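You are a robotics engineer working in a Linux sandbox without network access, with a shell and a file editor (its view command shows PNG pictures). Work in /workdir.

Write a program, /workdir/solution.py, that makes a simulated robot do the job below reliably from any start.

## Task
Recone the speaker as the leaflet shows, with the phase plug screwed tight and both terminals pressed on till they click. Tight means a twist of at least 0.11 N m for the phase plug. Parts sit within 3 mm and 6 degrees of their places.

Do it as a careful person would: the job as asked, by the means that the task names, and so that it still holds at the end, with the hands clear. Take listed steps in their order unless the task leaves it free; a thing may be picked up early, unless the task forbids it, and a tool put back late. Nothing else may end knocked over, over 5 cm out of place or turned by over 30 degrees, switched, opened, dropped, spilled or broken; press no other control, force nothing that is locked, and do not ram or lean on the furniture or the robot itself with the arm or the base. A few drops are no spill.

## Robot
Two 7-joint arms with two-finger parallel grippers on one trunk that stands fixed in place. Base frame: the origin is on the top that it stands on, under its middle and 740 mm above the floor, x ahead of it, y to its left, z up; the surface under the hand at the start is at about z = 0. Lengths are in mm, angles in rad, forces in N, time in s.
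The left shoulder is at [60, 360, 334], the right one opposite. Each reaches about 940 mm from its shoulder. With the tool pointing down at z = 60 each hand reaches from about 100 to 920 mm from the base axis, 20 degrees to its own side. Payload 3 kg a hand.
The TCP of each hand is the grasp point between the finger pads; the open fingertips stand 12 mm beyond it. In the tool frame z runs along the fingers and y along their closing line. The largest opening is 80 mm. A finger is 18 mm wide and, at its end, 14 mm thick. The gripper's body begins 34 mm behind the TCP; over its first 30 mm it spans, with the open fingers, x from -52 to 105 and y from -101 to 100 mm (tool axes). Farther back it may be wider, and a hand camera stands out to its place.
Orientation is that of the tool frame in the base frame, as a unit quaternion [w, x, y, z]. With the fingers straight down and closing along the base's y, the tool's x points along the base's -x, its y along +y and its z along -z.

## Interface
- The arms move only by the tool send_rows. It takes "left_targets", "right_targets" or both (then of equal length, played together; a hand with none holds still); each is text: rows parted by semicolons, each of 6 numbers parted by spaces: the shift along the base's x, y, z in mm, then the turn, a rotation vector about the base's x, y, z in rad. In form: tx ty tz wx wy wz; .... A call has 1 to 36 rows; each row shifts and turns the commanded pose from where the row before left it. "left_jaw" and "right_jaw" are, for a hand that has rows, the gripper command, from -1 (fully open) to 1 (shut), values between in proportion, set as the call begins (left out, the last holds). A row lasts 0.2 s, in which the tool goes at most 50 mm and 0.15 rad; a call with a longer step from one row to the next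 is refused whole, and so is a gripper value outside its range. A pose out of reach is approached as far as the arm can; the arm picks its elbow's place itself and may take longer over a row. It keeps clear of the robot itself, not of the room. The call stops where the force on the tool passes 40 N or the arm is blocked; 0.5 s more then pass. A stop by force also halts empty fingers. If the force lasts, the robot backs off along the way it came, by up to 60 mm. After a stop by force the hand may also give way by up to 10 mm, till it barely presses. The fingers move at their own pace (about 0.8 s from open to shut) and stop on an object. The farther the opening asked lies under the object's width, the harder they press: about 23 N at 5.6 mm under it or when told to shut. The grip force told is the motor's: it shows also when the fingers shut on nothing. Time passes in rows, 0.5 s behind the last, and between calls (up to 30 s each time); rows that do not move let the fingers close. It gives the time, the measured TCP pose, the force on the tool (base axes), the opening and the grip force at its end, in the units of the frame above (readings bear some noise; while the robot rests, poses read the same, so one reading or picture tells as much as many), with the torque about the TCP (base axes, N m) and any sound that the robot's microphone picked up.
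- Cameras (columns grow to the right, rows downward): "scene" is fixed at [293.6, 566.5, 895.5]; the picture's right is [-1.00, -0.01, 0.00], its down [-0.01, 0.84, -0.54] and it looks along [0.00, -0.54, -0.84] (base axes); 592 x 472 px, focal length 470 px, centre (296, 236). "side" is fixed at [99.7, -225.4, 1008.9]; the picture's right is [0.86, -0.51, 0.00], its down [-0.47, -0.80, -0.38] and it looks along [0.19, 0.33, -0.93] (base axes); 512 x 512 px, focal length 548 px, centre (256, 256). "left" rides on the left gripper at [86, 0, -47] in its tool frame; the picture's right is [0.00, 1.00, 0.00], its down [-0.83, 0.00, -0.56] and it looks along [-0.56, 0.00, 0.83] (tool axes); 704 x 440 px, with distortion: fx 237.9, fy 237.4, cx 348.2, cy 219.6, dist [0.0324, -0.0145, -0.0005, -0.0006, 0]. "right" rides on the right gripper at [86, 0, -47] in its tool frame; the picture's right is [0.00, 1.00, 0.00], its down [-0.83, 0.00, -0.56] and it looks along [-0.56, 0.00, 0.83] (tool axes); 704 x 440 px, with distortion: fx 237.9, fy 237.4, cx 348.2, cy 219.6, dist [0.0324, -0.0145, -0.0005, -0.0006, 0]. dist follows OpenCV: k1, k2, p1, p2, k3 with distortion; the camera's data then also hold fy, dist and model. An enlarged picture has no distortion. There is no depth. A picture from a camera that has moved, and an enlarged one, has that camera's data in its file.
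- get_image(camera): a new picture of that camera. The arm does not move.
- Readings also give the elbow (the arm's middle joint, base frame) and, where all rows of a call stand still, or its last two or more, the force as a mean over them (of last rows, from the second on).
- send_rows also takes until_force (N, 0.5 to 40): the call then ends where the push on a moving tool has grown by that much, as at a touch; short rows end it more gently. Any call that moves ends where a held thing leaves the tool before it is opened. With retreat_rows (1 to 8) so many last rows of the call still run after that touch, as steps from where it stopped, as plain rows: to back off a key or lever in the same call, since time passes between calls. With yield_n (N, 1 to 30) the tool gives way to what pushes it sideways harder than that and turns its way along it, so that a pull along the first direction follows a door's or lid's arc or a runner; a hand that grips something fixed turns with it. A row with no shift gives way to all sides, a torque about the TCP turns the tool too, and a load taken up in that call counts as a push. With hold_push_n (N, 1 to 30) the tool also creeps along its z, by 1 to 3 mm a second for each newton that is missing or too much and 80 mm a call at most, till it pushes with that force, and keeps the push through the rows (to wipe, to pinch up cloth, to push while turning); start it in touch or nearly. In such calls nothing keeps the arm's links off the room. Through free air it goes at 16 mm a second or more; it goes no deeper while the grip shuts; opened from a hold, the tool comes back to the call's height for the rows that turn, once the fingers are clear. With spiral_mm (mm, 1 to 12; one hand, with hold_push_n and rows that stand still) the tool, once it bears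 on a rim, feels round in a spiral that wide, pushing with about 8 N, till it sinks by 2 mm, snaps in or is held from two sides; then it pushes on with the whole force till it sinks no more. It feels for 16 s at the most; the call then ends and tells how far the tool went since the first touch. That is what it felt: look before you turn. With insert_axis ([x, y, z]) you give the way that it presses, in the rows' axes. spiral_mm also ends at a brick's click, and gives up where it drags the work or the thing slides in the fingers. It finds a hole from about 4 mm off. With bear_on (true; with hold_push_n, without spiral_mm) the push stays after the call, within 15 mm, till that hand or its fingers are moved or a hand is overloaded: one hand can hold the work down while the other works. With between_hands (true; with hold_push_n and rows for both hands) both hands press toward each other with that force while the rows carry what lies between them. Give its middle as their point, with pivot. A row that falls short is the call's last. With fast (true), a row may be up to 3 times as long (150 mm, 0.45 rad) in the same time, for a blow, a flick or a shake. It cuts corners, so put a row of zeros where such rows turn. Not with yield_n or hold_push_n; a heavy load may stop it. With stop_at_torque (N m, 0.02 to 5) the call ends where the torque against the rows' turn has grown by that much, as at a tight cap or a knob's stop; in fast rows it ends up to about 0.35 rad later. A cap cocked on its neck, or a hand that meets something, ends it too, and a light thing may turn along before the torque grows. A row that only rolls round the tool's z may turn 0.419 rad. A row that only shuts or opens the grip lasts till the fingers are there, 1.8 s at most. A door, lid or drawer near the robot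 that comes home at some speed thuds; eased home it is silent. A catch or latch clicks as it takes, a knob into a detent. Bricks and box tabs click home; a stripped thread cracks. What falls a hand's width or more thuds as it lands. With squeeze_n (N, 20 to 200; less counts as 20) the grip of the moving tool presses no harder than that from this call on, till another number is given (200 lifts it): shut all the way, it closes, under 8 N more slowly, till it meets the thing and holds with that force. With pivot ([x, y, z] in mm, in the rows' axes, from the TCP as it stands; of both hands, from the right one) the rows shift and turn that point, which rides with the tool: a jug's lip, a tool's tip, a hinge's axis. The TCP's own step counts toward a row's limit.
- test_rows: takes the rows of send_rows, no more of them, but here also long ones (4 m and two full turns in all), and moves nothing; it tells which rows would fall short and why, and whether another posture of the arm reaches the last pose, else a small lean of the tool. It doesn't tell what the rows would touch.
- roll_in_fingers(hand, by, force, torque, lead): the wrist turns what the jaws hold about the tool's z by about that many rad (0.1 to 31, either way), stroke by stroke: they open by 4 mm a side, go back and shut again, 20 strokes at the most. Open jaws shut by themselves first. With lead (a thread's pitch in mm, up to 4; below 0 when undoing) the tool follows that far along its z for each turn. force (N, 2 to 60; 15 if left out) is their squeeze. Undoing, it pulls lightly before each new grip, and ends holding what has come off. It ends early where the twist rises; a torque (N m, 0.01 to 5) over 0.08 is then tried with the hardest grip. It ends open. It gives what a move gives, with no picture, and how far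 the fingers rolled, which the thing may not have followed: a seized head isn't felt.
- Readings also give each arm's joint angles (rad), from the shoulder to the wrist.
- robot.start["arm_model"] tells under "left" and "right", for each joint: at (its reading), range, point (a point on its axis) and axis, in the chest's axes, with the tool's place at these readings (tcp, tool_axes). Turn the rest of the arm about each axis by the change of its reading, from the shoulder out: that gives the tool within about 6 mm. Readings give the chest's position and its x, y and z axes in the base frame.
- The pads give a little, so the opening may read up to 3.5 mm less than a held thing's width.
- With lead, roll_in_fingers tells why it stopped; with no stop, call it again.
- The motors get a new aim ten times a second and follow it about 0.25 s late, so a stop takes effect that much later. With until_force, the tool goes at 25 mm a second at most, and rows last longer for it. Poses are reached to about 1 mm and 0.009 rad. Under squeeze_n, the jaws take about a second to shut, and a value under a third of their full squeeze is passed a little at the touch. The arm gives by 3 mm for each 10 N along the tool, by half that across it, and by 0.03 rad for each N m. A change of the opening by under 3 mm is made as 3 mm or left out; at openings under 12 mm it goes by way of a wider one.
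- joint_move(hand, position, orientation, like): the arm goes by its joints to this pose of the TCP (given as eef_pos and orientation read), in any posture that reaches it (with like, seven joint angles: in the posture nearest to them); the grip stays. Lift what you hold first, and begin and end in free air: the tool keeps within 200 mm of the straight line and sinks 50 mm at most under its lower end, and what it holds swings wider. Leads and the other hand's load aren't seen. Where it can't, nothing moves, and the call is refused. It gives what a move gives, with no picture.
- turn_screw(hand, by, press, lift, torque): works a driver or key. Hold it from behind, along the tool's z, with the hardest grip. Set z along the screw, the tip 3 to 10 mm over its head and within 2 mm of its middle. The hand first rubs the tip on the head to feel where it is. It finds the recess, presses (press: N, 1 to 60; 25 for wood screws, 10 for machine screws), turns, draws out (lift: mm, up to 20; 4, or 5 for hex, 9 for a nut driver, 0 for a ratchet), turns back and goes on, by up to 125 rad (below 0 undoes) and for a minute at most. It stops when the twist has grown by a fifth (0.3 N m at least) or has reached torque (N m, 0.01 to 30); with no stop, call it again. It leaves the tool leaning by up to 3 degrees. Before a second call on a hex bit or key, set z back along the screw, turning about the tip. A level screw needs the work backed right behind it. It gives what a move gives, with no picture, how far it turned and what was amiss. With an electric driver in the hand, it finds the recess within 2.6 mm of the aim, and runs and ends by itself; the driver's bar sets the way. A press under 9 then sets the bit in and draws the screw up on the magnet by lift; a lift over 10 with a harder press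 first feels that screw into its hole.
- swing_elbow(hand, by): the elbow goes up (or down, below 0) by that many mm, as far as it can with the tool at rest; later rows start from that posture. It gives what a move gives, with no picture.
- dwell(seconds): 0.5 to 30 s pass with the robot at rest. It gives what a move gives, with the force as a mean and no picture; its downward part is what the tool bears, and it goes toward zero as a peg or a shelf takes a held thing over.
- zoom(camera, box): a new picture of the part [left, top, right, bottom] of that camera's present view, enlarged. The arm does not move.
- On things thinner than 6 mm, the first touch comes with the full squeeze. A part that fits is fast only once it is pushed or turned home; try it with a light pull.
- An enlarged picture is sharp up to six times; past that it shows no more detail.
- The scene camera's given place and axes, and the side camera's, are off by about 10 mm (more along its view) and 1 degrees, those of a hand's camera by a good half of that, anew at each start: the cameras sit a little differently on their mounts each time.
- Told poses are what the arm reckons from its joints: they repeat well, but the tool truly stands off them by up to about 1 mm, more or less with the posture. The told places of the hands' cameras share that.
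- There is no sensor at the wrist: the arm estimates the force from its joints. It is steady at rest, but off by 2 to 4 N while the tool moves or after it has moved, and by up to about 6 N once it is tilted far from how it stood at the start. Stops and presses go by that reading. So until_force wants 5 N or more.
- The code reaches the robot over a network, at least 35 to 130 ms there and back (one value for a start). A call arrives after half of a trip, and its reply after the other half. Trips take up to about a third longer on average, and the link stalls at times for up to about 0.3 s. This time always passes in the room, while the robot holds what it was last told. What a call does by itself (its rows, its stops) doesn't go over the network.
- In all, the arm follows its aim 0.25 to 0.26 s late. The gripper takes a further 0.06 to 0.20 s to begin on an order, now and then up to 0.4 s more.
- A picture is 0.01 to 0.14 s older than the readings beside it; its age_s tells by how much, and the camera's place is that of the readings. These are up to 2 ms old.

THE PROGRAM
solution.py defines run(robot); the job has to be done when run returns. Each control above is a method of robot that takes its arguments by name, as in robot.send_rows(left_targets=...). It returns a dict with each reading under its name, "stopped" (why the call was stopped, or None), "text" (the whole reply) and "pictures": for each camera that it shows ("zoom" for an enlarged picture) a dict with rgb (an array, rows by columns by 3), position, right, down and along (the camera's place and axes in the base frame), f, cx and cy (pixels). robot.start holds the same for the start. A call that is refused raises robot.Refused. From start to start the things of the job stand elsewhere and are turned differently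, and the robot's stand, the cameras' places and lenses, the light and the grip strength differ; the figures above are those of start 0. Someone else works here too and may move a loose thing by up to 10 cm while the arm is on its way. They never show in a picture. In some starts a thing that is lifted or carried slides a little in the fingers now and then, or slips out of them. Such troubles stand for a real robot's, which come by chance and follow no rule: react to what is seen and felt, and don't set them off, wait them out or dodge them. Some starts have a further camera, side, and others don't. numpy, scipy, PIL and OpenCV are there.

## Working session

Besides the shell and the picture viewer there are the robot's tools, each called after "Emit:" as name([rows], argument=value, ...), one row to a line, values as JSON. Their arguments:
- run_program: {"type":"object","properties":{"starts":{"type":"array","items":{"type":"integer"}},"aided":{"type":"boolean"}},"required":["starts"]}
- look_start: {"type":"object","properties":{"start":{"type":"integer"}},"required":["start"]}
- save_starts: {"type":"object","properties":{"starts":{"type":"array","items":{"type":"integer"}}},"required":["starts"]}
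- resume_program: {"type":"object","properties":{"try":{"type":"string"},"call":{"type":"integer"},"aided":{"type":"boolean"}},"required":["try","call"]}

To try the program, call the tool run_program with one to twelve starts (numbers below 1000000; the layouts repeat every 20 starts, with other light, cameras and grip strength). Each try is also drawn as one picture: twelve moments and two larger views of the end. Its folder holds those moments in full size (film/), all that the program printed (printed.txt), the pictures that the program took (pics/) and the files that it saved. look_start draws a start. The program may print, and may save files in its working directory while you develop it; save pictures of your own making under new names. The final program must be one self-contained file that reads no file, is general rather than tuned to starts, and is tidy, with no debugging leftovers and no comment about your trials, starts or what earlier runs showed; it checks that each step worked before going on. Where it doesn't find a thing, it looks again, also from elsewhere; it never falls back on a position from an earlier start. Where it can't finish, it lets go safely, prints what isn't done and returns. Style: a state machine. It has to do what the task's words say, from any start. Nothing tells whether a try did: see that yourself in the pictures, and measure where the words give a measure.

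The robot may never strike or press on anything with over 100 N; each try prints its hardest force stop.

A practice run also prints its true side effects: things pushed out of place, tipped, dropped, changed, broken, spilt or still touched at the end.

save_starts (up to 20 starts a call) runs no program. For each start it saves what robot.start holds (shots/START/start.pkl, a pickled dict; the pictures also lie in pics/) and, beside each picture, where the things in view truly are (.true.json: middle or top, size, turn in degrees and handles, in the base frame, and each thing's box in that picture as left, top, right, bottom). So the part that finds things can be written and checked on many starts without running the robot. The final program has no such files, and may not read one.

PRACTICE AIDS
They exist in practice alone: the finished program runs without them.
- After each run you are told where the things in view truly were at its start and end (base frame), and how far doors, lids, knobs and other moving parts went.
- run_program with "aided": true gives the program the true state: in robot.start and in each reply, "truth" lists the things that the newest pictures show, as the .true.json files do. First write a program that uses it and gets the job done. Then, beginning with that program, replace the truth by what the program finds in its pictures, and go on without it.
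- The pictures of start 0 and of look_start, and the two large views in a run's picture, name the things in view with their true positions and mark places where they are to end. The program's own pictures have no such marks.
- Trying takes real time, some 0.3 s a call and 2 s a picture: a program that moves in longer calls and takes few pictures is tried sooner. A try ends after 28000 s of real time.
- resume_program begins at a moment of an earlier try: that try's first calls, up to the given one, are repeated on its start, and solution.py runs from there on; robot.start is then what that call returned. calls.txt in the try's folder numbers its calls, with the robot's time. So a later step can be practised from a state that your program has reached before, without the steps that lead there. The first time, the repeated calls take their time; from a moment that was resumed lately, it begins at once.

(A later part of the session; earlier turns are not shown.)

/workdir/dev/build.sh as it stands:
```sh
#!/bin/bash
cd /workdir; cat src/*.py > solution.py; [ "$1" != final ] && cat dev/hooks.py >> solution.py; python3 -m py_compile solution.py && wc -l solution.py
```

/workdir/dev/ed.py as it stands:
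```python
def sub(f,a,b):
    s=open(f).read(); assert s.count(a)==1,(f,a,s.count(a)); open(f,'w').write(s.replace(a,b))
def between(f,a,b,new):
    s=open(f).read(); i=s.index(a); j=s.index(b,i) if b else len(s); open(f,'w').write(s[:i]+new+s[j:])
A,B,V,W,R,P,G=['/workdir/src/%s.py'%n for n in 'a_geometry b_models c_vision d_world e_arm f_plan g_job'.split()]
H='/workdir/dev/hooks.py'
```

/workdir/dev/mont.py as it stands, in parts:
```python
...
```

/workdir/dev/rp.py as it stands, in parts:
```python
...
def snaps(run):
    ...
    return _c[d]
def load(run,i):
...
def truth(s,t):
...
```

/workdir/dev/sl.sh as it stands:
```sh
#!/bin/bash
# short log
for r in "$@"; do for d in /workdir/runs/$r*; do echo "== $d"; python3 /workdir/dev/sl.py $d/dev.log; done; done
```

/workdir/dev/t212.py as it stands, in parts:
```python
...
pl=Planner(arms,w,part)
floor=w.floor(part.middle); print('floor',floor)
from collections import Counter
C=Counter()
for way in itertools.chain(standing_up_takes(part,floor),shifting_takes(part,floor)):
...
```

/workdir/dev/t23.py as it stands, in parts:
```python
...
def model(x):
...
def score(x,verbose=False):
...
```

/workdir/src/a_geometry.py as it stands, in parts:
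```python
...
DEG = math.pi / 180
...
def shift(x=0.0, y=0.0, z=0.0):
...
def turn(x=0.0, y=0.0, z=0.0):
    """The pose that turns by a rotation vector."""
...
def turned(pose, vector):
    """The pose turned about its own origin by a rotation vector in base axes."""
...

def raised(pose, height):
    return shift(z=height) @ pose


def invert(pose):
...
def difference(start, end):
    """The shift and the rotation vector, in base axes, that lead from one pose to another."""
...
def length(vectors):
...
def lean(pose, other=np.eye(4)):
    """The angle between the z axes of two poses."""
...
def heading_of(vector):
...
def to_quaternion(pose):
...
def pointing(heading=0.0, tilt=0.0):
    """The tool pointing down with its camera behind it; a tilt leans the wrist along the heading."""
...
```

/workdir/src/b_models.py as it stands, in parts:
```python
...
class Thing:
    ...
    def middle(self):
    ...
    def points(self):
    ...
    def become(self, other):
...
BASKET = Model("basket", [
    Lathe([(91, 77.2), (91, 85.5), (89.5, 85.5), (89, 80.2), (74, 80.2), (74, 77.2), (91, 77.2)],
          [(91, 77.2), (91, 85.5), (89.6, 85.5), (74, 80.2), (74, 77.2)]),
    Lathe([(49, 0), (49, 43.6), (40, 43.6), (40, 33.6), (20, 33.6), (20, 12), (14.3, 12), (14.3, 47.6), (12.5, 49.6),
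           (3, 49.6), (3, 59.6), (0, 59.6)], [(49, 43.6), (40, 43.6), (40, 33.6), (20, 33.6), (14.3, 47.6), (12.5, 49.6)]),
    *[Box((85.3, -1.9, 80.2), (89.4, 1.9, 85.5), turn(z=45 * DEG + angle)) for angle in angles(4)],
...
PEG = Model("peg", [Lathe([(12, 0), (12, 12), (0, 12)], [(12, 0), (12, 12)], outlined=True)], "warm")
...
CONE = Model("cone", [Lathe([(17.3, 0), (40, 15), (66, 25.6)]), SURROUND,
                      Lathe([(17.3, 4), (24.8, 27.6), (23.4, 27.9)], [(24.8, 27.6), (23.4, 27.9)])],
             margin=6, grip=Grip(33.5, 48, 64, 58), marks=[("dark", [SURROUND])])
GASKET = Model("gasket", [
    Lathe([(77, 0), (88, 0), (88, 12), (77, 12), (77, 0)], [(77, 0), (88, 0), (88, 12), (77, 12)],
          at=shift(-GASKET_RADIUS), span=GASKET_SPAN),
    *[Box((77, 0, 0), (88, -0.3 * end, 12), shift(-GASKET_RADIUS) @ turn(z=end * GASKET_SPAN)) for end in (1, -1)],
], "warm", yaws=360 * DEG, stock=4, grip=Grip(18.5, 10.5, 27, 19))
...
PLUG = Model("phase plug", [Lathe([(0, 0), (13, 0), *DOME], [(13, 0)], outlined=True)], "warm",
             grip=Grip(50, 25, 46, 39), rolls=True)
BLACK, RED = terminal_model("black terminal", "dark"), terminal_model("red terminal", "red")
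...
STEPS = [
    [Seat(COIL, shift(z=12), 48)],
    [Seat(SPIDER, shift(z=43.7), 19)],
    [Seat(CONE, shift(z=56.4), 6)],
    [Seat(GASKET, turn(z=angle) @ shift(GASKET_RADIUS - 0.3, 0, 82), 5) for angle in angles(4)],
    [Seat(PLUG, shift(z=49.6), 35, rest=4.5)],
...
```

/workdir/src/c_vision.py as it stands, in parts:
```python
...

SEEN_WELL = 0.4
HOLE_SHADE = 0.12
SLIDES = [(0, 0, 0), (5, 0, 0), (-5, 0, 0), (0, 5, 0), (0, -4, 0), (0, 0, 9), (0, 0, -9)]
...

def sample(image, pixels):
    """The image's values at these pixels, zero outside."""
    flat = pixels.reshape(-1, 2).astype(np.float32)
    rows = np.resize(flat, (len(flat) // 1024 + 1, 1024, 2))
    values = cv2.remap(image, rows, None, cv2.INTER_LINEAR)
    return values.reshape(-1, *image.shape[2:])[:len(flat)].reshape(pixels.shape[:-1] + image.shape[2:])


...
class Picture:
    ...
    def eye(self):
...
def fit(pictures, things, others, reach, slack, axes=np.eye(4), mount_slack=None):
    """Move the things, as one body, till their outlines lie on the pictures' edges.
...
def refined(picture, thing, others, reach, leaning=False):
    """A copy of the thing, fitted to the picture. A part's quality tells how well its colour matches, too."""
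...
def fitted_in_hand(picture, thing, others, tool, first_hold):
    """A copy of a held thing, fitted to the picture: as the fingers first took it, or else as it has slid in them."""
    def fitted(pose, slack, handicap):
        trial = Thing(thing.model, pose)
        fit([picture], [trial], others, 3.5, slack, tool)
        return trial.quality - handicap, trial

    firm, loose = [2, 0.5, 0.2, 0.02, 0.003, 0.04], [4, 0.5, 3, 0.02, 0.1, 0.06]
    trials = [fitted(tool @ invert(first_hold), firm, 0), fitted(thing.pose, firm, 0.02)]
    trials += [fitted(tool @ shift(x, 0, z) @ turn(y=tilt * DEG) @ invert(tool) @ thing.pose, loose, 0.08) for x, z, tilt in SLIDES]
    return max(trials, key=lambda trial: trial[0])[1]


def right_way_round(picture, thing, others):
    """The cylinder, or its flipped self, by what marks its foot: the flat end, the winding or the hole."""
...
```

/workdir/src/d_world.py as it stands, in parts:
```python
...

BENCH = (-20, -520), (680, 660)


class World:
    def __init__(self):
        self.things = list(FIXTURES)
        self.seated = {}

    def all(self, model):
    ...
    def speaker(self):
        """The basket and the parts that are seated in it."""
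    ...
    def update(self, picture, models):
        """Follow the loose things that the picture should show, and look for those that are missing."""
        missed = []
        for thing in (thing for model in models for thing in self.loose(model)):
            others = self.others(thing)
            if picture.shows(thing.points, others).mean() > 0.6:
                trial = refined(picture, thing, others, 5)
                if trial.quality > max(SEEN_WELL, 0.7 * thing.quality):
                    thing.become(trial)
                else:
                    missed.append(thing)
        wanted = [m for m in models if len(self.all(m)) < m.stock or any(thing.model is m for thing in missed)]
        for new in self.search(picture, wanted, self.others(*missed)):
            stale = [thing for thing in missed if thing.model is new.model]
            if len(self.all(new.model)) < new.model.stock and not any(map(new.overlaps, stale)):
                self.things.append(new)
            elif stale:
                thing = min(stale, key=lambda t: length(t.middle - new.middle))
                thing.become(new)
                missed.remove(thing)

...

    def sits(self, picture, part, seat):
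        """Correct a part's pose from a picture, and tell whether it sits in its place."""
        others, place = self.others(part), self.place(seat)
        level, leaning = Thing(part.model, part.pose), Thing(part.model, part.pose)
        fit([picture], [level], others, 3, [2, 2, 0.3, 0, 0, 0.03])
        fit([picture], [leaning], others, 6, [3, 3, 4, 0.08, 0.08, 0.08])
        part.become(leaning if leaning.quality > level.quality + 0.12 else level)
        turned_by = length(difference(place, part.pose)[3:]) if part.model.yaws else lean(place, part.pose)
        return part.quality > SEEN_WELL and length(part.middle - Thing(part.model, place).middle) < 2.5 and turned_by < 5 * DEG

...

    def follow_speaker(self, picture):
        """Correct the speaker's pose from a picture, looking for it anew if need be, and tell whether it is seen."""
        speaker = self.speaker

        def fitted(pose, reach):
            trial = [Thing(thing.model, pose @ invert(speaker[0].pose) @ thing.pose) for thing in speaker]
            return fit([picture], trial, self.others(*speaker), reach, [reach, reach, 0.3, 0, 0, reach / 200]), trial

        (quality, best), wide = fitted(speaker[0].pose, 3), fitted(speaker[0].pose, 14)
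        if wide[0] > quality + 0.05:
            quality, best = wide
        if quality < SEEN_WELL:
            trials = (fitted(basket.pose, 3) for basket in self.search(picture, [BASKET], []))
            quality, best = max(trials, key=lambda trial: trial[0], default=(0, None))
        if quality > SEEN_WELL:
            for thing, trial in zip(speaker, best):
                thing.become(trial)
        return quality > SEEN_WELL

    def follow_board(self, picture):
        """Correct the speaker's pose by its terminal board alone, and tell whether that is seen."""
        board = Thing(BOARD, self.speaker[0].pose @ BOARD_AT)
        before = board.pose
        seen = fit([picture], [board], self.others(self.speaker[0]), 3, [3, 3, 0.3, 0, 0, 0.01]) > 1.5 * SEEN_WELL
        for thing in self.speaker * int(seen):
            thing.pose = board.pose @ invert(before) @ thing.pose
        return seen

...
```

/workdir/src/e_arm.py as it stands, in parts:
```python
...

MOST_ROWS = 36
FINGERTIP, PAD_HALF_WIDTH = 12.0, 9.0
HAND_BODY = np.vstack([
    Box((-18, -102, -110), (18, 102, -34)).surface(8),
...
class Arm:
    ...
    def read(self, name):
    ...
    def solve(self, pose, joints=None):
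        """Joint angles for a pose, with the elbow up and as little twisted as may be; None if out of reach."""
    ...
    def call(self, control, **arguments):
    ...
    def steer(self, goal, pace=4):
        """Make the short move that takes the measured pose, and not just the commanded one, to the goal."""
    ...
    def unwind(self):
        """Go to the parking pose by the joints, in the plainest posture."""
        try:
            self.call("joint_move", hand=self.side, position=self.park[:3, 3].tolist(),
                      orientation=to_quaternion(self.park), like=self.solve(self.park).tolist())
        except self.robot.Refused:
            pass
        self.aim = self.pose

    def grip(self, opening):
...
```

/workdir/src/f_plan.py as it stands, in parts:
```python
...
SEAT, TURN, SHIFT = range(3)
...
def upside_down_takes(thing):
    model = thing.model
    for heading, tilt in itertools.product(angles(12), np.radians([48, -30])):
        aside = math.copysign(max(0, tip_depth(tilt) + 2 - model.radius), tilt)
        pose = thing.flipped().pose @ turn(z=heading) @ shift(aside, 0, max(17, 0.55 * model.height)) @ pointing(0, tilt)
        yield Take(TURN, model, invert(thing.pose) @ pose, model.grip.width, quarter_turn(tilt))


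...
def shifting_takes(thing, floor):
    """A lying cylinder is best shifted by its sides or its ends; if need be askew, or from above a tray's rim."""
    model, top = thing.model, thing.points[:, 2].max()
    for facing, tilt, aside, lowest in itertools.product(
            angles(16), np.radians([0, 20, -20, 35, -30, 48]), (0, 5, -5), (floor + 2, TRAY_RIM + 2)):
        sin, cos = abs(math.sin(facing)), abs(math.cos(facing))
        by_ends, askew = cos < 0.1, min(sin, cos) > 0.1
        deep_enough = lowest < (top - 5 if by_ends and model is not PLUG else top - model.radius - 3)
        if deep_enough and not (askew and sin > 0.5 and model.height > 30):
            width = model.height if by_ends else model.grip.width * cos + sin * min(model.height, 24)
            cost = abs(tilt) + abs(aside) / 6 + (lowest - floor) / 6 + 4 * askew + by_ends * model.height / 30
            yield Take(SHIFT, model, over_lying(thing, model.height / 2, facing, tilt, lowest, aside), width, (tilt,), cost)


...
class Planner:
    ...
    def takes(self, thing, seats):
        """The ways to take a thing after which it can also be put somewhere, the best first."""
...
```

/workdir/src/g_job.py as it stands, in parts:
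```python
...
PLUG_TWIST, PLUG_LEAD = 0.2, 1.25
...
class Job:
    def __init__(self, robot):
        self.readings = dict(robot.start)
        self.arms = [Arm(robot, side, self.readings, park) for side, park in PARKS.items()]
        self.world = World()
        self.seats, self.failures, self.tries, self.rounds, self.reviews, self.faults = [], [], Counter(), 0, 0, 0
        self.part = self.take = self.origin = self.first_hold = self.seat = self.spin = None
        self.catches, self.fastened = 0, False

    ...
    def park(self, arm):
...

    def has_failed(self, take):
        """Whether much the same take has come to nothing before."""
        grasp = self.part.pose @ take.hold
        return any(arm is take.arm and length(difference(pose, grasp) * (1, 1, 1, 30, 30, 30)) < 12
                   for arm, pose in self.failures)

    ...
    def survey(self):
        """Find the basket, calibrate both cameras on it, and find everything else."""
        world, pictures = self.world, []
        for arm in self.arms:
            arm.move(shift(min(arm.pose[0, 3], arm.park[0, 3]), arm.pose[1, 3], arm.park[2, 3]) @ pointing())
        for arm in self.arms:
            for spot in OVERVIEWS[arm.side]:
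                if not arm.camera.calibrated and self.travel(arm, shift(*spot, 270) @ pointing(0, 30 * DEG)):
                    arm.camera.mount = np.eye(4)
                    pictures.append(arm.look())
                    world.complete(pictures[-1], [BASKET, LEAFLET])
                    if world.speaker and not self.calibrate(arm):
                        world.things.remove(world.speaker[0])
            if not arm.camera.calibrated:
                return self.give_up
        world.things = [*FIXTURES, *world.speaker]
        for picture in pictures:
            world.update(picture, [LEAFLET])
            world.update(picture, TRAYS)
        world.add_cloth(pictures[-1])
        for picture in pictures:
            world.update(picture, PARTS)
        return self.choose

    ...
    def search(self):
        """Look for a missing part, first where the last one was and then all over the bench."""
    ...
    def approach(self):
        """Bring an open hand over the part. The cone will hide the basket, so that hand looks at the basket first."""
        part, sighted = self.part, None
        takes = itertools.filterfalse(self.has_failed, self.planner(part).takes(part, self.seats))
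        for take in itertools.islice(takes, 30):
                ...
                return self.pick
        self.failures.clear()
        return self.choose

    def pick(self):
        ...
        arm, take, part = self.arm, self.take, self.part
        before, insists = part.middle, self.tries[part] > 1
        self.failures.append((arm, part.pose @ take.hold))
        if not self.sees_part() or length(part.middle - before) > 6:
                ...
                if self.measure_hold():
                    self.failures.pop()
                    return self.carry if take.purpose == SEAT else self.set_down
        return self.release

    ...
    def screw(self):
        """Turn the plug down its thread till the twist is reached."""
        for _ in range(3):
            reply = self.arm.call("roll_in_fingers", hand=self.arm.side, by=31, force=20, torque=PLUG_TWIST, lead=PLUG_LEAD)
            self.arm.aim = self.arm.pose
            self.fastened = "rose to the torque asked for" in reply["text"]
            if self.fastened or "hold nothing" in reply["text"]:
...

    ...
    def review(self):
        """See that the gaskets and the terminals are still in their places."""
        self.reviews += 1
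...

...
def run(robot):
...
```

View /workdir/v/m.png

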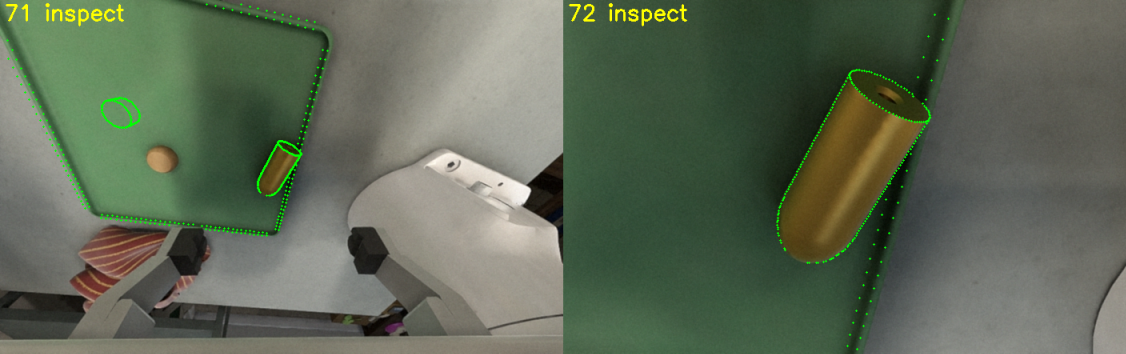

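```bash
cd /workdir; cat dev/t_sits.py; grep -n "turned(" src/*.py; grep -n "PEG" src/*.py
```

```text
exec(open('dev/rp.py').read().split("if __name__")[0])
import glob,os,sys
from multiprocessing import Pool
def job(run):
    out=[]; S=snaps(run)
    for i,s in enumerate(S):
        cur=[t for t in s['things'] if t[4]]
        if s['state'] not in('check','inspect') or not cur or cur[0][0]!='gasket' or cur[0][1][2,3]<60: continue
        if s['state']=='inspect' and S[i-1]['state']!='inspect': continue
        pic,w,part,_=load(run,i)
        w.follow_speaker(pic)
        seat=min(STEPS[3],key=lambda x:length((w.place(x)-part.pose)[:3,3])); place=w.place(seat)
        others=w.others(part); T=truth(s,part)
        lv=Thing(GASKET,place); fit([pic],[lv],others,3,[2,2,.3,0,0,.03])
        L=[]
        for pose in (place,*(place@shift(z=.8)@turn(x=e*1.7*DEG,y=6*DEG) for e in(1,-1))):
            t=Thing(GASKET,pose); fit([pic],[t],others,3,[2,2,1,.04,.06,.03]); L.append(t)
        b=max(L,key=lambda t:t.quality)
        off=lambda t:length(t.middle-Thing(GASKET,place).middle)
        out.append((T['tilt'],run[4:],i,s['state'][:3],round(lv.quality,2),round(off(lv),1),[round(t.quality,2) for t in L],round(lean(b.pose)/DEG,1),round(off(b),1)))
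    return out
if __name__=='__main__':
    runs=[os.path.basename(d) for d in sorted(glob.glob('runs/02[4-6]*')) if not d.endswith(('213','219'))]
    R=sum(Pool(2).map(job,runs),[])
    for r in sorted(R,key=lambda r:-r[0]):
        if r[0]>=2 or r[7]>2 or r[5]>1.8 or r[4]<.55: print(*r)
    g=[r for r in R if r[0]<2]
    print(len(g),'level q',np.percentile([r[4] for r in g],[0,10,50]),'gain',np.percentile([max(r[6])-r[4] for r in g],[50,90,100]),'lean',np.percentile([r[7] for r in g],[50,90,100]))
src/a_geometry.py:43:def turned(pose, vector):
src/b_models.py:138:PEG = Model("peg", [Lathe([(12, 0), (12, 12), (0, 12)], [(12, 0), (12, 12)], outlined=True)], "warm")
src/g_job.py:178:            arm = self.go_to_see(Thing(PEG, shift(*spot)), distance=(290, 215)[self.rounds % 2])
src/g_job.py:231:                if part.model is CONE and not self.world.all(PEG):
src/g_job.py:232:                    self.world.things.append(Thing(PEG, self.origin))
```

```bash
cd /workdir; cat > /tmp/e.py <<'E'
exec(open('dev/ed.py').read())
# world
between(W,'    def sits(self','    def follow_speaker(','''    def settled(self, thing):
        """The thing as it would rest on the bench or in a tray, in the way that is nearest to how it is."""
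        axis = thing.pose[:3, 2]
        level = axis * ((1, 1, 0) if thing.model.rolls and abs(axis[2]) < 0.7 else (0, 0, 1))
        pose = shift(*thing.middle) @ turn_between(axis, level) @ shift(*-thing.middle) @ thing.pose
        return Thing(thing.model, raised(pose, self.floor(thing.middle) - Thing(thing.model, pose).points[:, 2].min()))

    def sits(self, picture, part, seat):
        """Find a part's pose near its seat, and tell whether it sits there rather than being perched on something."""
        def fitted(pose, reach, slack, handicap):
            trial = Thing(part.model, pose)
            fit([picture], [trial], self.others(part), reach, slack)
            return trial.quality - handicap, trial

        place = self.place(seat)
        trials = [fitted(place, 3, [2, 2, 0.3, 0, 0, 0.03], 0), fitted(place, 6, [3, 3, 4, 0.08, 0.08, 0.08], 0.12)]
        trials += [fitted(place @ perch, 3, [2, 2, 1, 0.04, 0.06, 0.03], 0.1) for perch in PERCHES]
        part.become(best_of(trials))
        off_by = length(part.middle - Thing(part.model, place).middle)
        turned_by = length(difference(place, part.pose)[3:]) if part.model.yaws else lean(place, part.pose)
        return part.quality > SEEN_WELL and off_by < 2.5 and turned_by < 3 * DEG

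    def pin_down(self, picture, thing):
        """Find how a thing rests from a close picture, and tell whether it is there. It may lean on something."""
        def is_propped(trial):
            rest = self.settled(trial)
            return lean(trial.pose, rest.pose) > 5 * DEG or trial.middle[2] > rest.middle[2] + 6

        others = self.others(thing)
        found = self.search(picture, [thing.model], others, (thing.middle - 40, thing.middle + 40))[:1]
        leaning = [refined(picture, guess, others, 6, leaning=True) for guess in (thing, *found)]
        level = found + [refined(picture, self.settled(guess), others, 3) for guess in (thing, *leaning)]
        trials = [(trial.quality + 0.12, trial) for trial in level if trial.quality > SEEN_WELL]
        best = best_of(trials + [(trial.quality, trial) for trial in leaning if not trials or is_propped(trial)])
        if best.quality > SEEN_WELL:
            thing.become(right_way_round(picture, best, others) if thing.model.rolls else best)
        return best.quality > SEEN_WELL

''')
between(W,'        def fitted(pose, reach):','    def follow_board(','''        def fitted(pose, reach, handicap):
            trial = [Thing(thing.model, pose @ invert(speaker[0].pose) @ thing.pose) for thing in speaker]
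            slack = [reach, reach, 0.3, 0, 0, reach / 200]
            return fit([picture], trial, self.others(*speaker), reach, slack) - handicap, trial

        trials = [fitted(speaker[0].pose, 3, 0), fitted(speaker[0].pose, 14, 0.05)]
        if all(score < SEEN_WELL for score, _ in trials):
            trials += [fitted(basket.pose, 3, 0.05) for basket in self.search(picture, [BASKET], [])]
        seen = any(score > SEEN_FAINTLY for score, _ in trials)
        for thing, trial in zip(speaker * seen, best_of(trials)):
            thing.become(trial)
        return seen

''')
sub(W,'''BENCH = (-20, -520), (680, 660)
''','''BENCH = (-20, -520), (680, 660)
PERCHES = [np.eye(4), *(shift(z=0.8) @ turn(x=end * 1.7 * DEG, y=6 * DEG) for end in (1, -1))]
''')
sub(W,"        self.seated = {}\n","        self.seated, self.first_seen = {}, {}\n")
sub(W,"                self.things.append(new)\n","                self.things.append(new)\n                self.first_seen.setdefault(new.model, new.pose)\n")
sub(W,"        for thing in self.speaker * int(seen):","        for thing in self.speaker if seen else ():")
sub(W,"zip(speaker * seen, best_of(trials))","zip(speaker, best_of(trials) if seen else ())")
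between(A,'def turned(pose, vector):','def raised(','''def turn_between(start, end):
    """The least turn that takes one direction to another."""
    axis = np.cross(start, end)
    return turn(*axis * math.atan2(length(axis), start @ end) / max(length(axis), 1e-12))


''')
sub(V,"SEEN_WELL = 0.4\n","SEEN_WELL, SEEN_FAINTLY = 0.4, 0.28\n")
sub(V,'''def sample(image, pixels):''','''def best_of(trials):
    """Of pairs (score, result), the result with the highest score."""
    return max(trials, key=lambda trial: trial[0])[1]


def sample(image, pixels):''')
sub(V,"    return max(trials, key=lambda trial: trial[0])[1]\n\n\ndef right_way","    return best_of(trials)\n\n\ndef right_way")
sub(V,"[2, 0.5, 0.2, 0.02, 0.003, 0.04]","[2, 0.5, 0.65, 0.02, 0.003, 0.04]")
# plan
sub(P,"    model, top = thing.model, thing.points[:, 2].max()\n","    model = thing.model\n")
sub(P,"deep_enough = lowest < (top - 5 if by_ends and model is not PLUG else top - model.radius - 3)",
      "deep_enough = lowest < thing.middle[2] + (2.5 if by_ends and model is not PLUG else -2)")
# arm
sub(R,'''        """Go to the parking pose by the joints, in the plainest posture."""
        try:
            self.call("joint_move", hand=self.side, position=self.park[:3, 3].tolist(),
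                      orientation=to_quaternion(self.park), like=self.solve(self.park).tolist())''','''        """Go to the parking pose by the joints, in a plain posture with the shoulder's housing turned away."""
        like = self.solve(self.park) + SHOULDER_TWISTS[self.side] * np.array([1, 0, -1, 0, 0, 0, 0])
        try:
            self.call("joint_move", hand=self.side, position=self.park[:3, 3].tolist(),
                      orientation=to_quaternion(self.park), like=like.tolist())''')
sub(R,"MOST_ROWS = 36\n",'MOST_ROWS = 36\nSHOULDER_TWISTS = {"right": 0.0, "left": 0.8}\n')
# job
sub(G,"arm.park[2, 3]) @ pointing())\n","arm.park[2, 3]) @ pointing())\n            arm.unwind()\n")
sub(G,'''        """Whether much the same take has come to nothing before."""
        grasp = self.part.pose @ take.hold
        return any(arm is take.arm and length(difference(pose, grasp) * (1, 1, 1, 30, 30, 30)) < 12
                   for arm, pose in self.failures)''','''        """Whether much the same take has been tried before, with the part where it is now."""
        grasp = self.part.pose @ take.hold
        return any(length(difference(pose, grasp) * (1, 1, 1, 30, 30, 30)) < 12 for pose in self.grasps[take.arm, take.model])''')
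sub(G,"def has_failed(self, take)","def was_tried(self, take)")
sub(G,"self.has_failed","self.was_tried")
sub(G,"        self.seats, self.failures, self.tries, self.rounds, self.reviews, self.faults = [], [], Counter(), 0, 0, 0\n",
      "        self.seats, self.grasps, self.tries = [], defaultdict(list), Counter()\n        self.rounds = self.reviews = self.faults = 0\n")
sub(A,"import Counter\n","import Counter, defaultdict\n")
sub(G,"self.failures.clear()","self.grasps.clear()")
sub(G,"before, insists = part.middle, self.tries[part] > 1\n        self.failures.append((arm, part.pose @ take.hold))",
      "before, insists = part.middle, self.tries[part] > 1 or take.purpose != SEAT\n        self.grasps[arm, part.model].append(part.pose @ take.hold)")
sub(G,"                    self.failures.pop()\n","")
sub(G,"Thing(PEG, self.origin)","Thing(PEG, self.world.first_seen[CONE])")
sub(G,'''        """Turn the plug down its thread till the twist is reached."""
        for _ in range(3):
            reply = self.arm.call("roll_in_fingers", hand=self.arm.side, by=31, force=20, torque=PLUG_TWIST, lead=PLUG_LEAD)
            self.arm.aim = self.arm.pose
''','''        """Turn the plug down its thread till the twist is reached, with the tool on the plug's axis."""
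        arm, top = self.arm, self.world.place(self.seat) @ shift(z=self.seat.rest + PLUG.grip.height)
        upright = shift(*top[:3, 3]) @ pointing(heading_of(arm.pose[:3, 1]) - 90 * DEG)
        if lean(arm.pose, upright) > 2 * DEG or length((arm.pose - upright)[:2, 3]) > 1.5:
            arm.grip(self.take.release)
            arm.steer(upright)
        for _ in range(3):
            reply = arm.call("roll_in_fingers", hand=arm.side, by=31, force=20, torque=PLUG_TWIST, lead=PLUG_LEAD)
            arm.aim = arm.pose
''')
sub(G,"See that the gaskets and the terminals are still in their places.","See that the gaskets, which nothing holds down, are still in their places.")
E
python3 /tmp/e.py; dev/build.sh; python3 dev/t212.py | tail -n +16 | head -30
cat > dev/t_sits2.py <<'E'
exec(open('dev/rp.py').read().split("if __name__")[0])
import glob,os,sys
from multiprocessing import Pool
def job(run):
    out=[]; S=snaps(run)
    for i,s in enumerate(S):
        cur=[t for t in s['things'] if t[4]]
        if s['state'] not in('check','review') or not cur: continue
        pic,w,part,_=load(run,i)
        ok=w.follow_speaker(pic)
        if s['state']=='check':
            if part.model in (PLUG,RED,BLACK): continue
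            L=[(min((x for st in STEPS for x in st if x.model is part.model),key=lambda x:length((w.place(x)-part.pose)[:3,3])),part)]
        else: L=[(a,b) for a,b in w.seated.items() if b.model is GASKET]
        for seat,part in L:
            r=w.sits(pic,part,seat); T=truth(s,part); place=w.place(seat)
            out.append((r,T and T['tilt'],run[4:],i,s['state'][:3],part.model.name,ok,round(part.quality,2),round(length(part.middle-Thing(part.model,place).middle),1),round(lean(part.pose)/DEG,1),round(length(difference(place, part.pose)[3:])/DEG,1)))
    return out
if __name__=='__main__':
    runs=[os.path.basename(d) for d in sorted(glob.glob(sys.argv[1])) if os.path.exists(d+'/snaps.pkl')]
    R=sum(Pool(2).map(job,runs),[])
    for r in R:
        if not r[0] or (r[1] or 0)>=2 or not r[6]: print(*r)
    print(len(R), np.percentile([r[-1] for r in R if r[0]],[50,90,99,100]), np.percentile([r[-3] for r in R if r[0]],[50,90,99,100]), np.percentile([r[-4] for r in R if r[0]],[0,1,10,50]))
E
time python3 dev/t_sits2.py 'runs/02[4-6]*'
```

```text
1776 solution.py
peg[396.7 283.2  10.9] z[  0   0 100] q0.00 False
floor 5.0
X [244. 318.  27.] h74 t-0 [3, 3, 3] [False, False] [-14, None] []
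X [245. 323.  27.] h74 t-0 [3, 3, 3] [False, False] [-13, None] []
X [242. 313.  27.] h74 t-0 [3, 3, 3] [False, False] [-14, None] []
X [244. 318.  29.] h74 t20 [3, 3, 3] [False, False] [-11, None] []
X [245. 323.  29.] h74 t20 [3, 3, 3] [False, False] [-10, None] []
X [242. 313.  29.] h74 t20 [3, 3, 3] [False, False] [-12, None] []
X [244. 318.  29.] h74 t-20 [3, 3, 3] [False, False] [-14, None] []
X [245. 323.  29.] h74 t-20 [3, 3, 3] [False, False] [-14, None] []
X [242. 313.  29.] h74 t-20 [3, 3, 3] [False, False] [-14, None] []
X [244. 318.  30.] h74 t35 [3, 3, 3] [False, False] [None, None] []
X [245. 323.  30.] h74 t35 [6, 6, 6] [False, False] [None, None] []
X [242. 313.  30.] h74 t35 [3, 3, 3] [False, False] [None, None] []
X [244. 318.  30.] h74 t-30 [3, 3, 3] [False, False] [-13, None] []
X [245. 323.  30.] h74 t-30 [3, 3, 3] [False, False] [-14, None] []
X [242. 313.  30.] h74 t-30 [3, 3, 3] [False, False] [-12, None] []
X [244. 318.  30.] h74 t48 [6, 6, 6] [False, False] [None, 332] []
X [245. 323.  30.] h74 t48 [6, 6, 6] [False, False] [None, 337] []
X [242. 313.  30.] h74 t48 [3, 3, 3] [False, False] [None, 328] []
X [244. 318.  27.] h96 t-0 [3, 3, 3] [False, False] [-8, None] []
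X [243. 323.  27.] h96 t-0 [3, 3, 3] [False, False] [-10, None] []
X [244. 313.  27.] h96 t-0 [6, 6, 6] [False, False] [-5, None] []
X [244. 318.  29.] h96 t-20 [6, 6, 6] [False, False] [2, None] []
X [243. 323.  29.] h96 t-20 [6, 6, 6] [False, False] [-1, None] []
X [244. 313.  29.] h96 t-20 [6, 6, 6] [True, False] [5, None] [True]
X [244. 318.  30.] h96 t-30 [6, 6, 6] [True, False] [7, None] [True]
X [243. 323.  30.] h96 t-30 [6, 6, 6] [True, False] [4, None] [True]
X [244. 313.  30.] h96 t-30 [6, 6, 6] [True, False] [10, None] [True]
X [244. 318.  27.] h164 t0 [6, 6, 6] [True, False] [56, None] [True]
False 6 start211 54 che gasket True 0.76 1.0 5.6 5.7
False 5 start208 62 che gasket True 0.74 0.5 3.7 3.8
False 5 start210 54 che gasket True 0.86 0.8 5.2 5.2
False 7 start216 54 che gasket True 0.75 4.1 6.9 7.6
False 8 start218 62 che gasket True 0.79 2.9 7.0 7.8
201 [0.2  0.7  1.12 1.5 ] [0.7  1.3  1.82 2.3 ] [0.6  0.62 0.66 0.76]
real	1m0.759s
user	1m44.094s
sys	0m2.090s
```

```bash
cd /workdir; cat >> dev/t212.py <<'E'
print('--- takes')
for k in itertools.islice(pl.takes(part,STEPS[4]),8):
    pose=part.pose@k.hold
    print('STX'[k.purpose],k.arm.side,pose[:3,3].round(0),'h%.0f t%.0f'%((heading_of(pose[:3,1])/DEG-90+180)%360-180,math.degrees(math.asin(pose[2,0]))),k.width,k.opening,round(k.cost,1))
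E
python3 dev/t212.py | tail -9
```

```text
--- takes
X right [244. 318.  27.] h164 t0 63.0 80 6.6
X right [244. 318.  29.] h164 t-20 63.0 80 7.0
X right [244. 318.  29.] h-16 t20 63.0 80 7.0
X right [244. 318.  30.] h164 t-30 63.0 80 7.2
X right [244. 318.  30.] h-16 t35 63.0 80 7.3
X right [239. 320.  27.] h164 t0 63.0 80 7.5
X right [248. 317.  27.] h164 t0 63.0 80 7.5
X right [244. 318.  30.] h-16 t48 63.0 80 7.5
```

Emit:
run_program(starts=[212,213,219,302,306,300], aided=true)

```text
start 212: the program ran to its end; ended at 848 s after 512 calls; force stops 0; side effects: none; picture: runs/028_start212/film.png
truly, at the start (base frame, mm): voice coil middle [260.0, 228.0, 30.0], turned -90.0 degrees; yellow spider middle [405.0, -128.0, 11.0], turned -90.0 degrees; paper cone middle [395.0, 284.0, 20.0], turned -166.0 degrees; cork gasket middle [433.0, -244.0, 11.0], turned -90.0 degrees; cork gasket middle [379.0, -244.0, 11.0], turned -90.0 degrees; cork gasket middle [325.0, -244.0, 11.0], turned -90.0 degrees; cork gasket middle [271.0, -244.0, 11.0], turned -90.0 degrees; phase plug middle [245.0, 319.0, 18.0], turned 70.0 degrees; red terminal middle [119.0, -90.0, 8.0], turned 82.0 degrees; black terminal middle [171.0, -153.0, 8.0], turned 73.0 degrees; recone leaflet middle [610.0, 75.0, 133.0], turned -90.0 degrees; green parts tray middle [345.0, 310.0, 9.0], turned -90.0 degrees; speaker basket middle [340.0, 65.0, 43.0], turned -90.0 degrees; cream parts tray middle [345.0, -190.0, 7.0], turned -90.0 degrees; red grille cloth middle [436.0, 557.0, 21.0], its own corners [[453.0, 646.0, 1.0], [517.0, 550.0, 1.0], [337.0, 503.0, 1.0], [367.0, 551.0, 37.0]], 23% lying open
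truly, at the end (base frame, mm): voice coil middle [357.0, 65.0, 37.0], turned -110.0 degrees; yellow spider middle [357.0, 65.0, 50.0], turned -80.0 degrees; paper cone middle [357.0, 65.0, 71.0], turned 161.0 degrees; cork gasket middle [285.0, 67.0, 88.0], turned 90.0 degrees; cork gasket middle [429.0, 65.0, 88.0], turned -91.0 degrees; cork gasket middle [357.0, -7.0, 88.0], turned 179.0 degrees; cork gasket middle [357.0, 138.0, 88.0], turned 0.0 degrees; phase plug middle [357.0, 65.0, 82.0], turned -27.0 degrees; red terminal middle [246.0, 46.0, 44.0], turned -35.0 degrees; black terminal middle [246.0, 86.0, 44.0], turned -144.0 degrees; red grille cloth middle [436.0, 557.0, 21.0], its own corners [[453.0, 646.0, 1.0], [517.0, 550.0, 1.0], [337.0, 503.0, 1.0], [367.0, 551.0, 37.0]], 23% lying open; green parts tray middle [345.0, 310.0, 9.0], turned -90.0 degrees; cream parts tray middle [345.0, -190.0, 7.0], turned -90.0 degrees; recone leaflet middle [610.0, 75.0, 133.0], turned -90.0 degrees

start 213: the program ran to its end; ended at 908 s after 593 calls; force stops 0; side effects: none; picture: runs/028_start213/film.png
truly, at the start (base frame, mm): voice coil middle [250.0, 117.0, 30.0], turned -90.0 degrees; yellow spider middle [294.0, -218.0, 11.0], turned 0.0 degrees; paper cone middle [357.0, 216.0, 20.0], turned -90.0 degrees; cork gasket middle [446.0, -249.0, 11.0], turned 85.0 degrees; cork gasket middle [379.0, -344.0, 11.0], turned -90.0 degrees; cork gasket middle [325.0, -344.0, 11.0], turned -90.0 degrees; cork gasket middle [271.0, -344.0, 11.0], turned -90.0 degrees; phase plug middle [259.0, 220.0, 18.0], turned 3.0 degrees; red terminal middle [211.0, -207.0, 8.0], turned -179.0 degrees; black terminal middle [174.0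, -278.0, 8.0], turned -79.0 degrees; recone leaflet middle [609.0, 14.0, 133.0], turned -90.0 degrees; speaker basket middle [341.0, -35.0, 43.0], turned -90.0 degrees; cream parts tray middle [345.0, -290.0, 7.0], turned -90.0 degrees; green parts tray middle [335.0, 198.0, 9.0], turned -90.0 degrees
truly, at the end (base frame, mm): voice coil middle [356.0, -34.0, 37.0], turned -120.0 degrees; yellow spider middle [357.0, -35.0, 50.0], turned 21.0 degrees; paper cone middle [356.0, -34.0, 71.0], turned -101.0 degrees; cork gasket middle [284.0, -35.0, 88.0], turned 90.0 degrees; cork gasket middle [428.0, -36.0, 88.0], turned -90.0 degrees; cork gasket middle [357.0, -107.0, 88.0], turned -180.0 degrees; cork gasket middle [357.0, 37.0, 88.0], turned -1.0 degrees; phase plug middle [357.0, -35.0, 82.0], turned -146.0 degrees; red terminal middle [246.0, -55.0, 44.0], turned 2.0 degrees; black terminal middle [246.0, -15.0, 44.0], turned -118.0 degrees; red grille cloth middle [436.0, 457.0, 21.0], its own corners [[453.0, 546.0, 1.0], [517.0, 450.0, 1.0], [337.0, 403.0, 1.0], [367.0, 451.0, 37.0]], 23% lying open; cream parts tray middle [345.0, -290.0, 7.0], turned -90.0 degrees

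start 219: the program ran to its end; ended at 742 s after 486 calls; force stops 0; side effects: none; picture: runs/028_start219/film.png
truly, at the start (base frame, mm): voice coil middle [258.0, 123.0, 30.0], turned -86.0 degrees; yellow spider middle [394.0, -211.0, 11.0], turned -91.0 degrees; paper cone middle [357.0, 231.0, 20.0], turned -86.0 degrees; cork gasket middle [421.0, -327.0, 11.0], turned -91.0 degrees; cork gasket middle [367.0, -326.0, 11.0], turned -91.0 degrees; cork gasket middle [313.0, -326.0, 11.0], turned -91.0 degrees; cork gasket middle [259.0, -325.0, 11.0], turned -91.0 degrees; phase plug middle [246.0, 193.0, 36.0], turned -86.0 degrees; red terminal middle [260.0, -207.0, 13.0], turned -36.0 degrees; black terminal middle [108.0, -190.0, 8.0], turned 133.0 degrees; recone leaflet middle [596.0, 54.0, 133.0], turned -90.0 degrees; speaker basket middle [341.0, -35.0, 43.0], turned -90.0 degrees; cream parts tray middle [333.0, -272.0, 7.0], turned -91.0 degrees
truly, at the end (base frame, mm): voice coil middle [357.0, -36.0, 37.0], turned -117.0 degrees; yellow spider middle [357.0, -35.0, 50.0], turned -111.0 degrees; paper cone middle [357.0, -36.0, 71.0], turned -88.0 degrees; cork gasket middle [284.0, -36.0, 88.0], turned 89.0 degrees; cork gasket middle [430.0, -35.0, 88.0], turned -90.0 degrees; cork gasket middle [357.0, -108.0, 88.0], turned 180.0 degrees; cork gasket middle [358.0, 37.0, 88.0], turned 0.0 degrees; phase plug middle [357.0, -36.0, 82.0], turned -116.0 degrees; red terminal middle [246.0, -56.0, 44.0], turned -160.0 degrees; black terminal middle [82.0, -264.0, 8.0], turned -61.0 degrees; red grille cloth middle [436.0, 457.0, 21.0], its own corners [[453.0, 546.0, 1.0], [517.0, 450.0, 1.0], [337.0, 403.0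, 1.0], [367.0, 451.0, 37.0]], 23% lying open; cream parts tray middle [333.0, -272.0, 7.0], turned -91.0 degrees
Not done: black terminal

start 302: the program ran to its end; ended at 775 s after 474 calls; force stops 0; side effects: none; picture: runs/028_start302/film.png
truly, at the start (base frame, mm): voice coil middle [260.0, 228.0, 30.0], turned -90.0 degrees; yellow spider middle [422.0, -112.0, 11.0], turned -88.0 degrees; paper cone middle [367.0, 328.0, 20.0], turned -90.0 degrees; cork gasket middle [453.0, -227.0, 11.0], turned -88.0 degrees; cork gasket middle [399.0, -229.0, 11.0], turned -88.0 degrees; cork gasket middle [345.0, -230.0, 11.0], turned -88.0 degrees; cork gasket middle [291.0, -232.0, 11.0], turned -88.0 degrees; phase plug middle [253.0, 298.0, 36.0], turned -90.0 degrees; red terminal middle [281.0, -70.0, 13.0], turned -13.0 degrees; black terminal middle [202.0, -141.0, 8.0], turned -25.0 degrees; recone leaflet middle [605.0, 79.0, 133.0], turned -90.0 degrees; speaker basket middle [340.0, 65.0, 43.0], turned -90.0 degrees; green parts tray middle [345.0, 310.0, 9.0], turned -90.0 degrees; cream parts tray middle [363.0, -176.0, 7.0], turned -88.0 degrees
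truly, at the end (base frame, mm): voice coil middle [356.0, 65.0, 37.0], turned -110.0 degrees; yellow spider middle [356.0, 66.0, 50.0], turned -98.0 degrees; paper cone middle [356.0, 65.0, 71.0], turned -90.0 degrees; cork gasket middle [284.0, 65.0, 88.0], turned 91.0 degrees; cork gasket middle [428.0, 65.0, 88.0], turned -90.0 degrees; cork gasket middle [355.0, 137.0, 88.0], turned 0.0 degrees; cork gasket middle [357.0, -7.0, 88.0], turned -180.0 degrees; phase plug middle [357.0, 65.0, 82.0], turned -117.0 degrees; red terminal middle [246.0, 45.0, 44.0], turned -30.0 degrees; black terminal middle [246.0, 85.0, 44.0], turned -128.0 degrees; red grille cloth middle [436.0, 557.0, 21.0], its own corners [[453.0, 646.0, 1.0], [517.0, 550.0, 1.0], [337.0, 503.0, 1.0], [367.0, 551.0, 37.0]], 23% lying open; green parts tray middle [345.0, 310.0, 9.0], turned -90.0 degrees; cream parts tray middle [363.0, -176.0, 7.0], turned -88.0 degrees; recone leaflet middle [605.0, 79.0, 133.0], turned -90.0 degrees

start 306: the program ran to its end; ended at 794 s after 490 calls; force stops 0; side effects: none; picture: runs/028_start306/film.png
truly, at the start (base frame, mm): voice coil middle [260.0, 228.0, 30.0], turned -90.0 degrees; yellow spider middle [405.0, -110.0, 11.0], turned -88.0 degrees; paper cone middle [367.0, 328.0, 20.0], turned -90.0 degrees; cork gasket middle [437.0, -225.0, 11.0], turned -88.0 degrees; cork gasket middle [383.0, -227.0, 11.0], turned -88.0 degrees; cork gasket middle [329.0, -229.0, 11.0], turned -88.0 degrees; cork gasket middle [275.0, -231.0, 11.0], turned -88.0 degrees; phase plug middle [253.0, 298.0, 36.0], turned -90.0 degrees; red terminal middle [157.0, -116.0, 8.0], turned -16.0 degrees; black terminal middle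 [134.0, -210.0, 8.0], turned -123.0 degrees; recone leaflet middle [602.0, 43.0, 133.0], turned -88.0 degrees; cream parts tray middle [347.0, -174.0, 7.0], turned -88.0 degrees; green parts tray middle [345.0, 310.0, 9.0], turned -90.0 degrees; speaker basket middle [340.0, 65.0, 43.0], turned -90.0 degrees; red grille cloth middle [436.0, 557.0, 21.0], its own corners [[453.0, 646.0, 1.0], [517.0, 549.0, 1.0], [337.0, 503.0, 1.0], [368.0, 551.0, 37.0]], 23% lying open
truly, at the end (base frame, mm): voice coil middle [357.0, 65.0, 37.0], turned -112.0 degrees; yellow spider middle [357.0, 66.0, 50.0], turned -89.0 degrees; paper cone middle [357.0, 64.0, 71.0], turned -91.0 degrees; cork gasket middle [284.0, 65.0, 88.0], turned 88.0 degrees; cork gasket middle [429.0, 62.0, 88.0], turned -91.0 degrees; cork gasket middle [355.0, -7.0, 88.0], turned 179.0 degrees; cork gasket middle [358.0, 136.0, 88.0], turned -1.0 degrees; phase plug middle [357.0, 64.0, 82.0], turned -118.0 degrees; red terminal middle [245.0, 46.0, 44.0], turned -34.0 degrees; black terminal middle [246.0, 86.0, 44.0], turned -143.0 degrees; red grille cloth middle [436.0, 557.0, 21.0], its own corners [[453.0, 646.0, 1.0], [517.0, 549.0, 1.0], [337.0, 503.0, 1.0], [368.0, 551.0, 37.0]], 23% lying open; green parts tray middle [345.0, 310.0, 9.0], turned -90.0 degrees; cream parts tray middle [347.0, -174.0, 7.0], turned -88.0 degrees

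start 300: the program ran to its end; ended at 543 s after 327 calls; force stops 0; side effects: none; picture: runs/028_start300/film.png
truly, at the start (base frame, mm): voice coil middle [250.0, 218.0, 30.0], turned -88.0 degrees; yellow spider middle [423.0, -151.0, 11.0], turned -100.0 degrees; paper cone middle [354.0, 321.0, 20.0], turned -88.0 degrees; cork gasket middle [430.0, -271.0, 11.0], turned -100.0 degrees; cork gasket middle [377.0, -261.0, 11.0], turned -100.0 degrees; cork gasket middle [323.0, -252.0, 11.0], turned -100.0 degrees; cork gasket middle [270.0, -242.0, 11.0], turned -100.0 degrees; phase plug middle [228.0, 295.0, 18.0], turned -82.0 degrees; red terminal middle [102.0, -102.0, 8.0], turned -92.0 degrees; black terminal middle [277.0, -111.0, 13.0], turned 54.0 degrees; recone leaflet middle [610.0, 75.0, 133.0], turned -90.0 degrees; cream parts tray middle [353.0, -202.0, 7.0], turned -100.0 degrees; green parts tray middle [333.0, 302.0, 9.0], turned -88.0 degrees; speaker basket middle [340.0, 65.0, 43.0], turned -90.0 degrees; red grille cloth middle [436.0, 557.0, 21.0], its own corners [[453.0, 646.0, 1.0], [517.0, 549.0, 1.0], [337.0, 503.0, 1.0], [368.0, 551.0, 37.0]], 23% lying open
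truly, at the end (base frame, mm): voice coil middle [185.0, 169.0, 16.0], turned -46.0 degrees; yellow spider middle [423.0, -151.0, 11.0], turned -100.0 degrees; paper cone middle [354.0, 321.0, 20.0], turned -88.0 degrees; cork gasket middle [430.0, -271.0, 11.0], turned -100.0 degrees; cork gasket middle [377.0, -261.0, 11.0], turned -100.0 degrees; cork gasket middle [323.0, -252.0, 11.0], turned -100.0 degrees; cork gasket middle [270.0, -242.0, 11.0], turned -100.0 degrees; phase plug middle [226.0, 295.0, 18.0], turned -174.0 degrees; red terminal middle [102.0, -102.0, 8.0], turned -92.0 degrees; black terminal middle [277.0, -111.0, 13.0], turned 54.0 degrees; red grille cloth middle [436.0, 557.0, 21.0], its own corners [[453.0, 646.0, 1.0], [517.0, 549.0, 1.0], [337.0, 503.0, 1.0], [368.0, 551.0, 37.0]], 23% lying open; cream parts tray middle [353.0, -202.0, 7.0], turned -100.0 degrees; green parts tray middle [333.0, 302.0, 9.0], turned -88.0 degrees
Not done: voice coil, spider, cone, gasket, gasket, gasket, gasket, phase plug, black terminal, red terminal
```

```bash
cd /workdir; dev/sl.sh 028; grep -l leant runs/028*/dev.log
```

```text
== /workdir/runs/028_start212
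vc@72 R / s@129 R / c@181 L | L ; L ; L ; R / pp@384 Xr down rel ; Tr down rel ; Sr ca[46.4]a[-0.0] scr[-4.3!] / bt@629 Tl down rel ; Sr ca[-0.6] pr[-1.9!] / rt@733 Tl down rel ; Sl ca[0.3] pr[-1.3!] REVIEW ok ok ok ok FINISH
== /workdir/runs/028_start213
vc@67 SEARCH<1~6?> ; R / s@137 L / c@175 R | R ; L ; L ; R / pp@383 Tr down rel ; Sr ca[0.7] scr[-6.3!] / bt@588 Xl down rel ; Tr down rel ; Sr ca[-0.2] pr[-1.9!] / rt@721 Xl down rel ; Xl down rel ; Xl down rel ; Tl down<1~9?> rel ; Sl ca[-0.0] pr[-1.5!] REVIEW ok ok ok ok FINISH
== /workdir/runs/028_start219
vc@70 R / s@125 L / c@164 R | L ; L ; L ; R / pp@375 Sr ca[0.5] scr[-5.2!] / bt@525 Tl down<1~4?> {0.0 stopped in row 7 (left hand): the held thing left the tool; the commanded pose is now}~ NO-hold rel / rt@564 Xl down rel ; Tr down rel ; Sr ca[0.0] pr[-1.3!] / bt@687 ; ; ; ; ; ; ; ; ; ; ; ; ; GIVE_UP FINISH
== /workdir/runs/028_start300
vc@74 Sr NO-sees rel ; Sr NO-sees ; Sr NO-sees ; Sr NO-sees c down rel ; Sr NO-sees rel ; Sr NO-sees c down rel ; Sr NO-sees ; Xr down rel ;<5~0?> Xr down rel ; Tr down rel ; Tr down rel ; Xr down rel ; Tr NO-sees down rel ;~~~ Xr rel GIVE_UP FINISH
== /workdir/runs/028_start302
vc@71 R / s@125 R / c@176 R | L ; L ; L ; R / pp@377 Sr ca[0.1] scr[-4.5!] / bt@533 Xl down rel ; Tl down rel ; Sr ca[-0.5] pr[-1.9!] / rt@664 Tl down rel ; Sl ca[-0.3] pr[-1.6!] REVIEW ok ok ok ok FINISH
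== /workdir/runs/028_start306
vc@70 R / s@127 R / c@177 R | L ; L ; L ; R / pp@376 Sr ca[0.7] scr[-4.5!] / bt@529 Xl down rel ; Tl down rel ; Sr ca[-0.6] pr[-1.8!] / rt@662 Xl down rel ; Tl down rel ; Sl ca[0.4] pr[-1.8!] REVIEW ok ok ok ok FINISH
```

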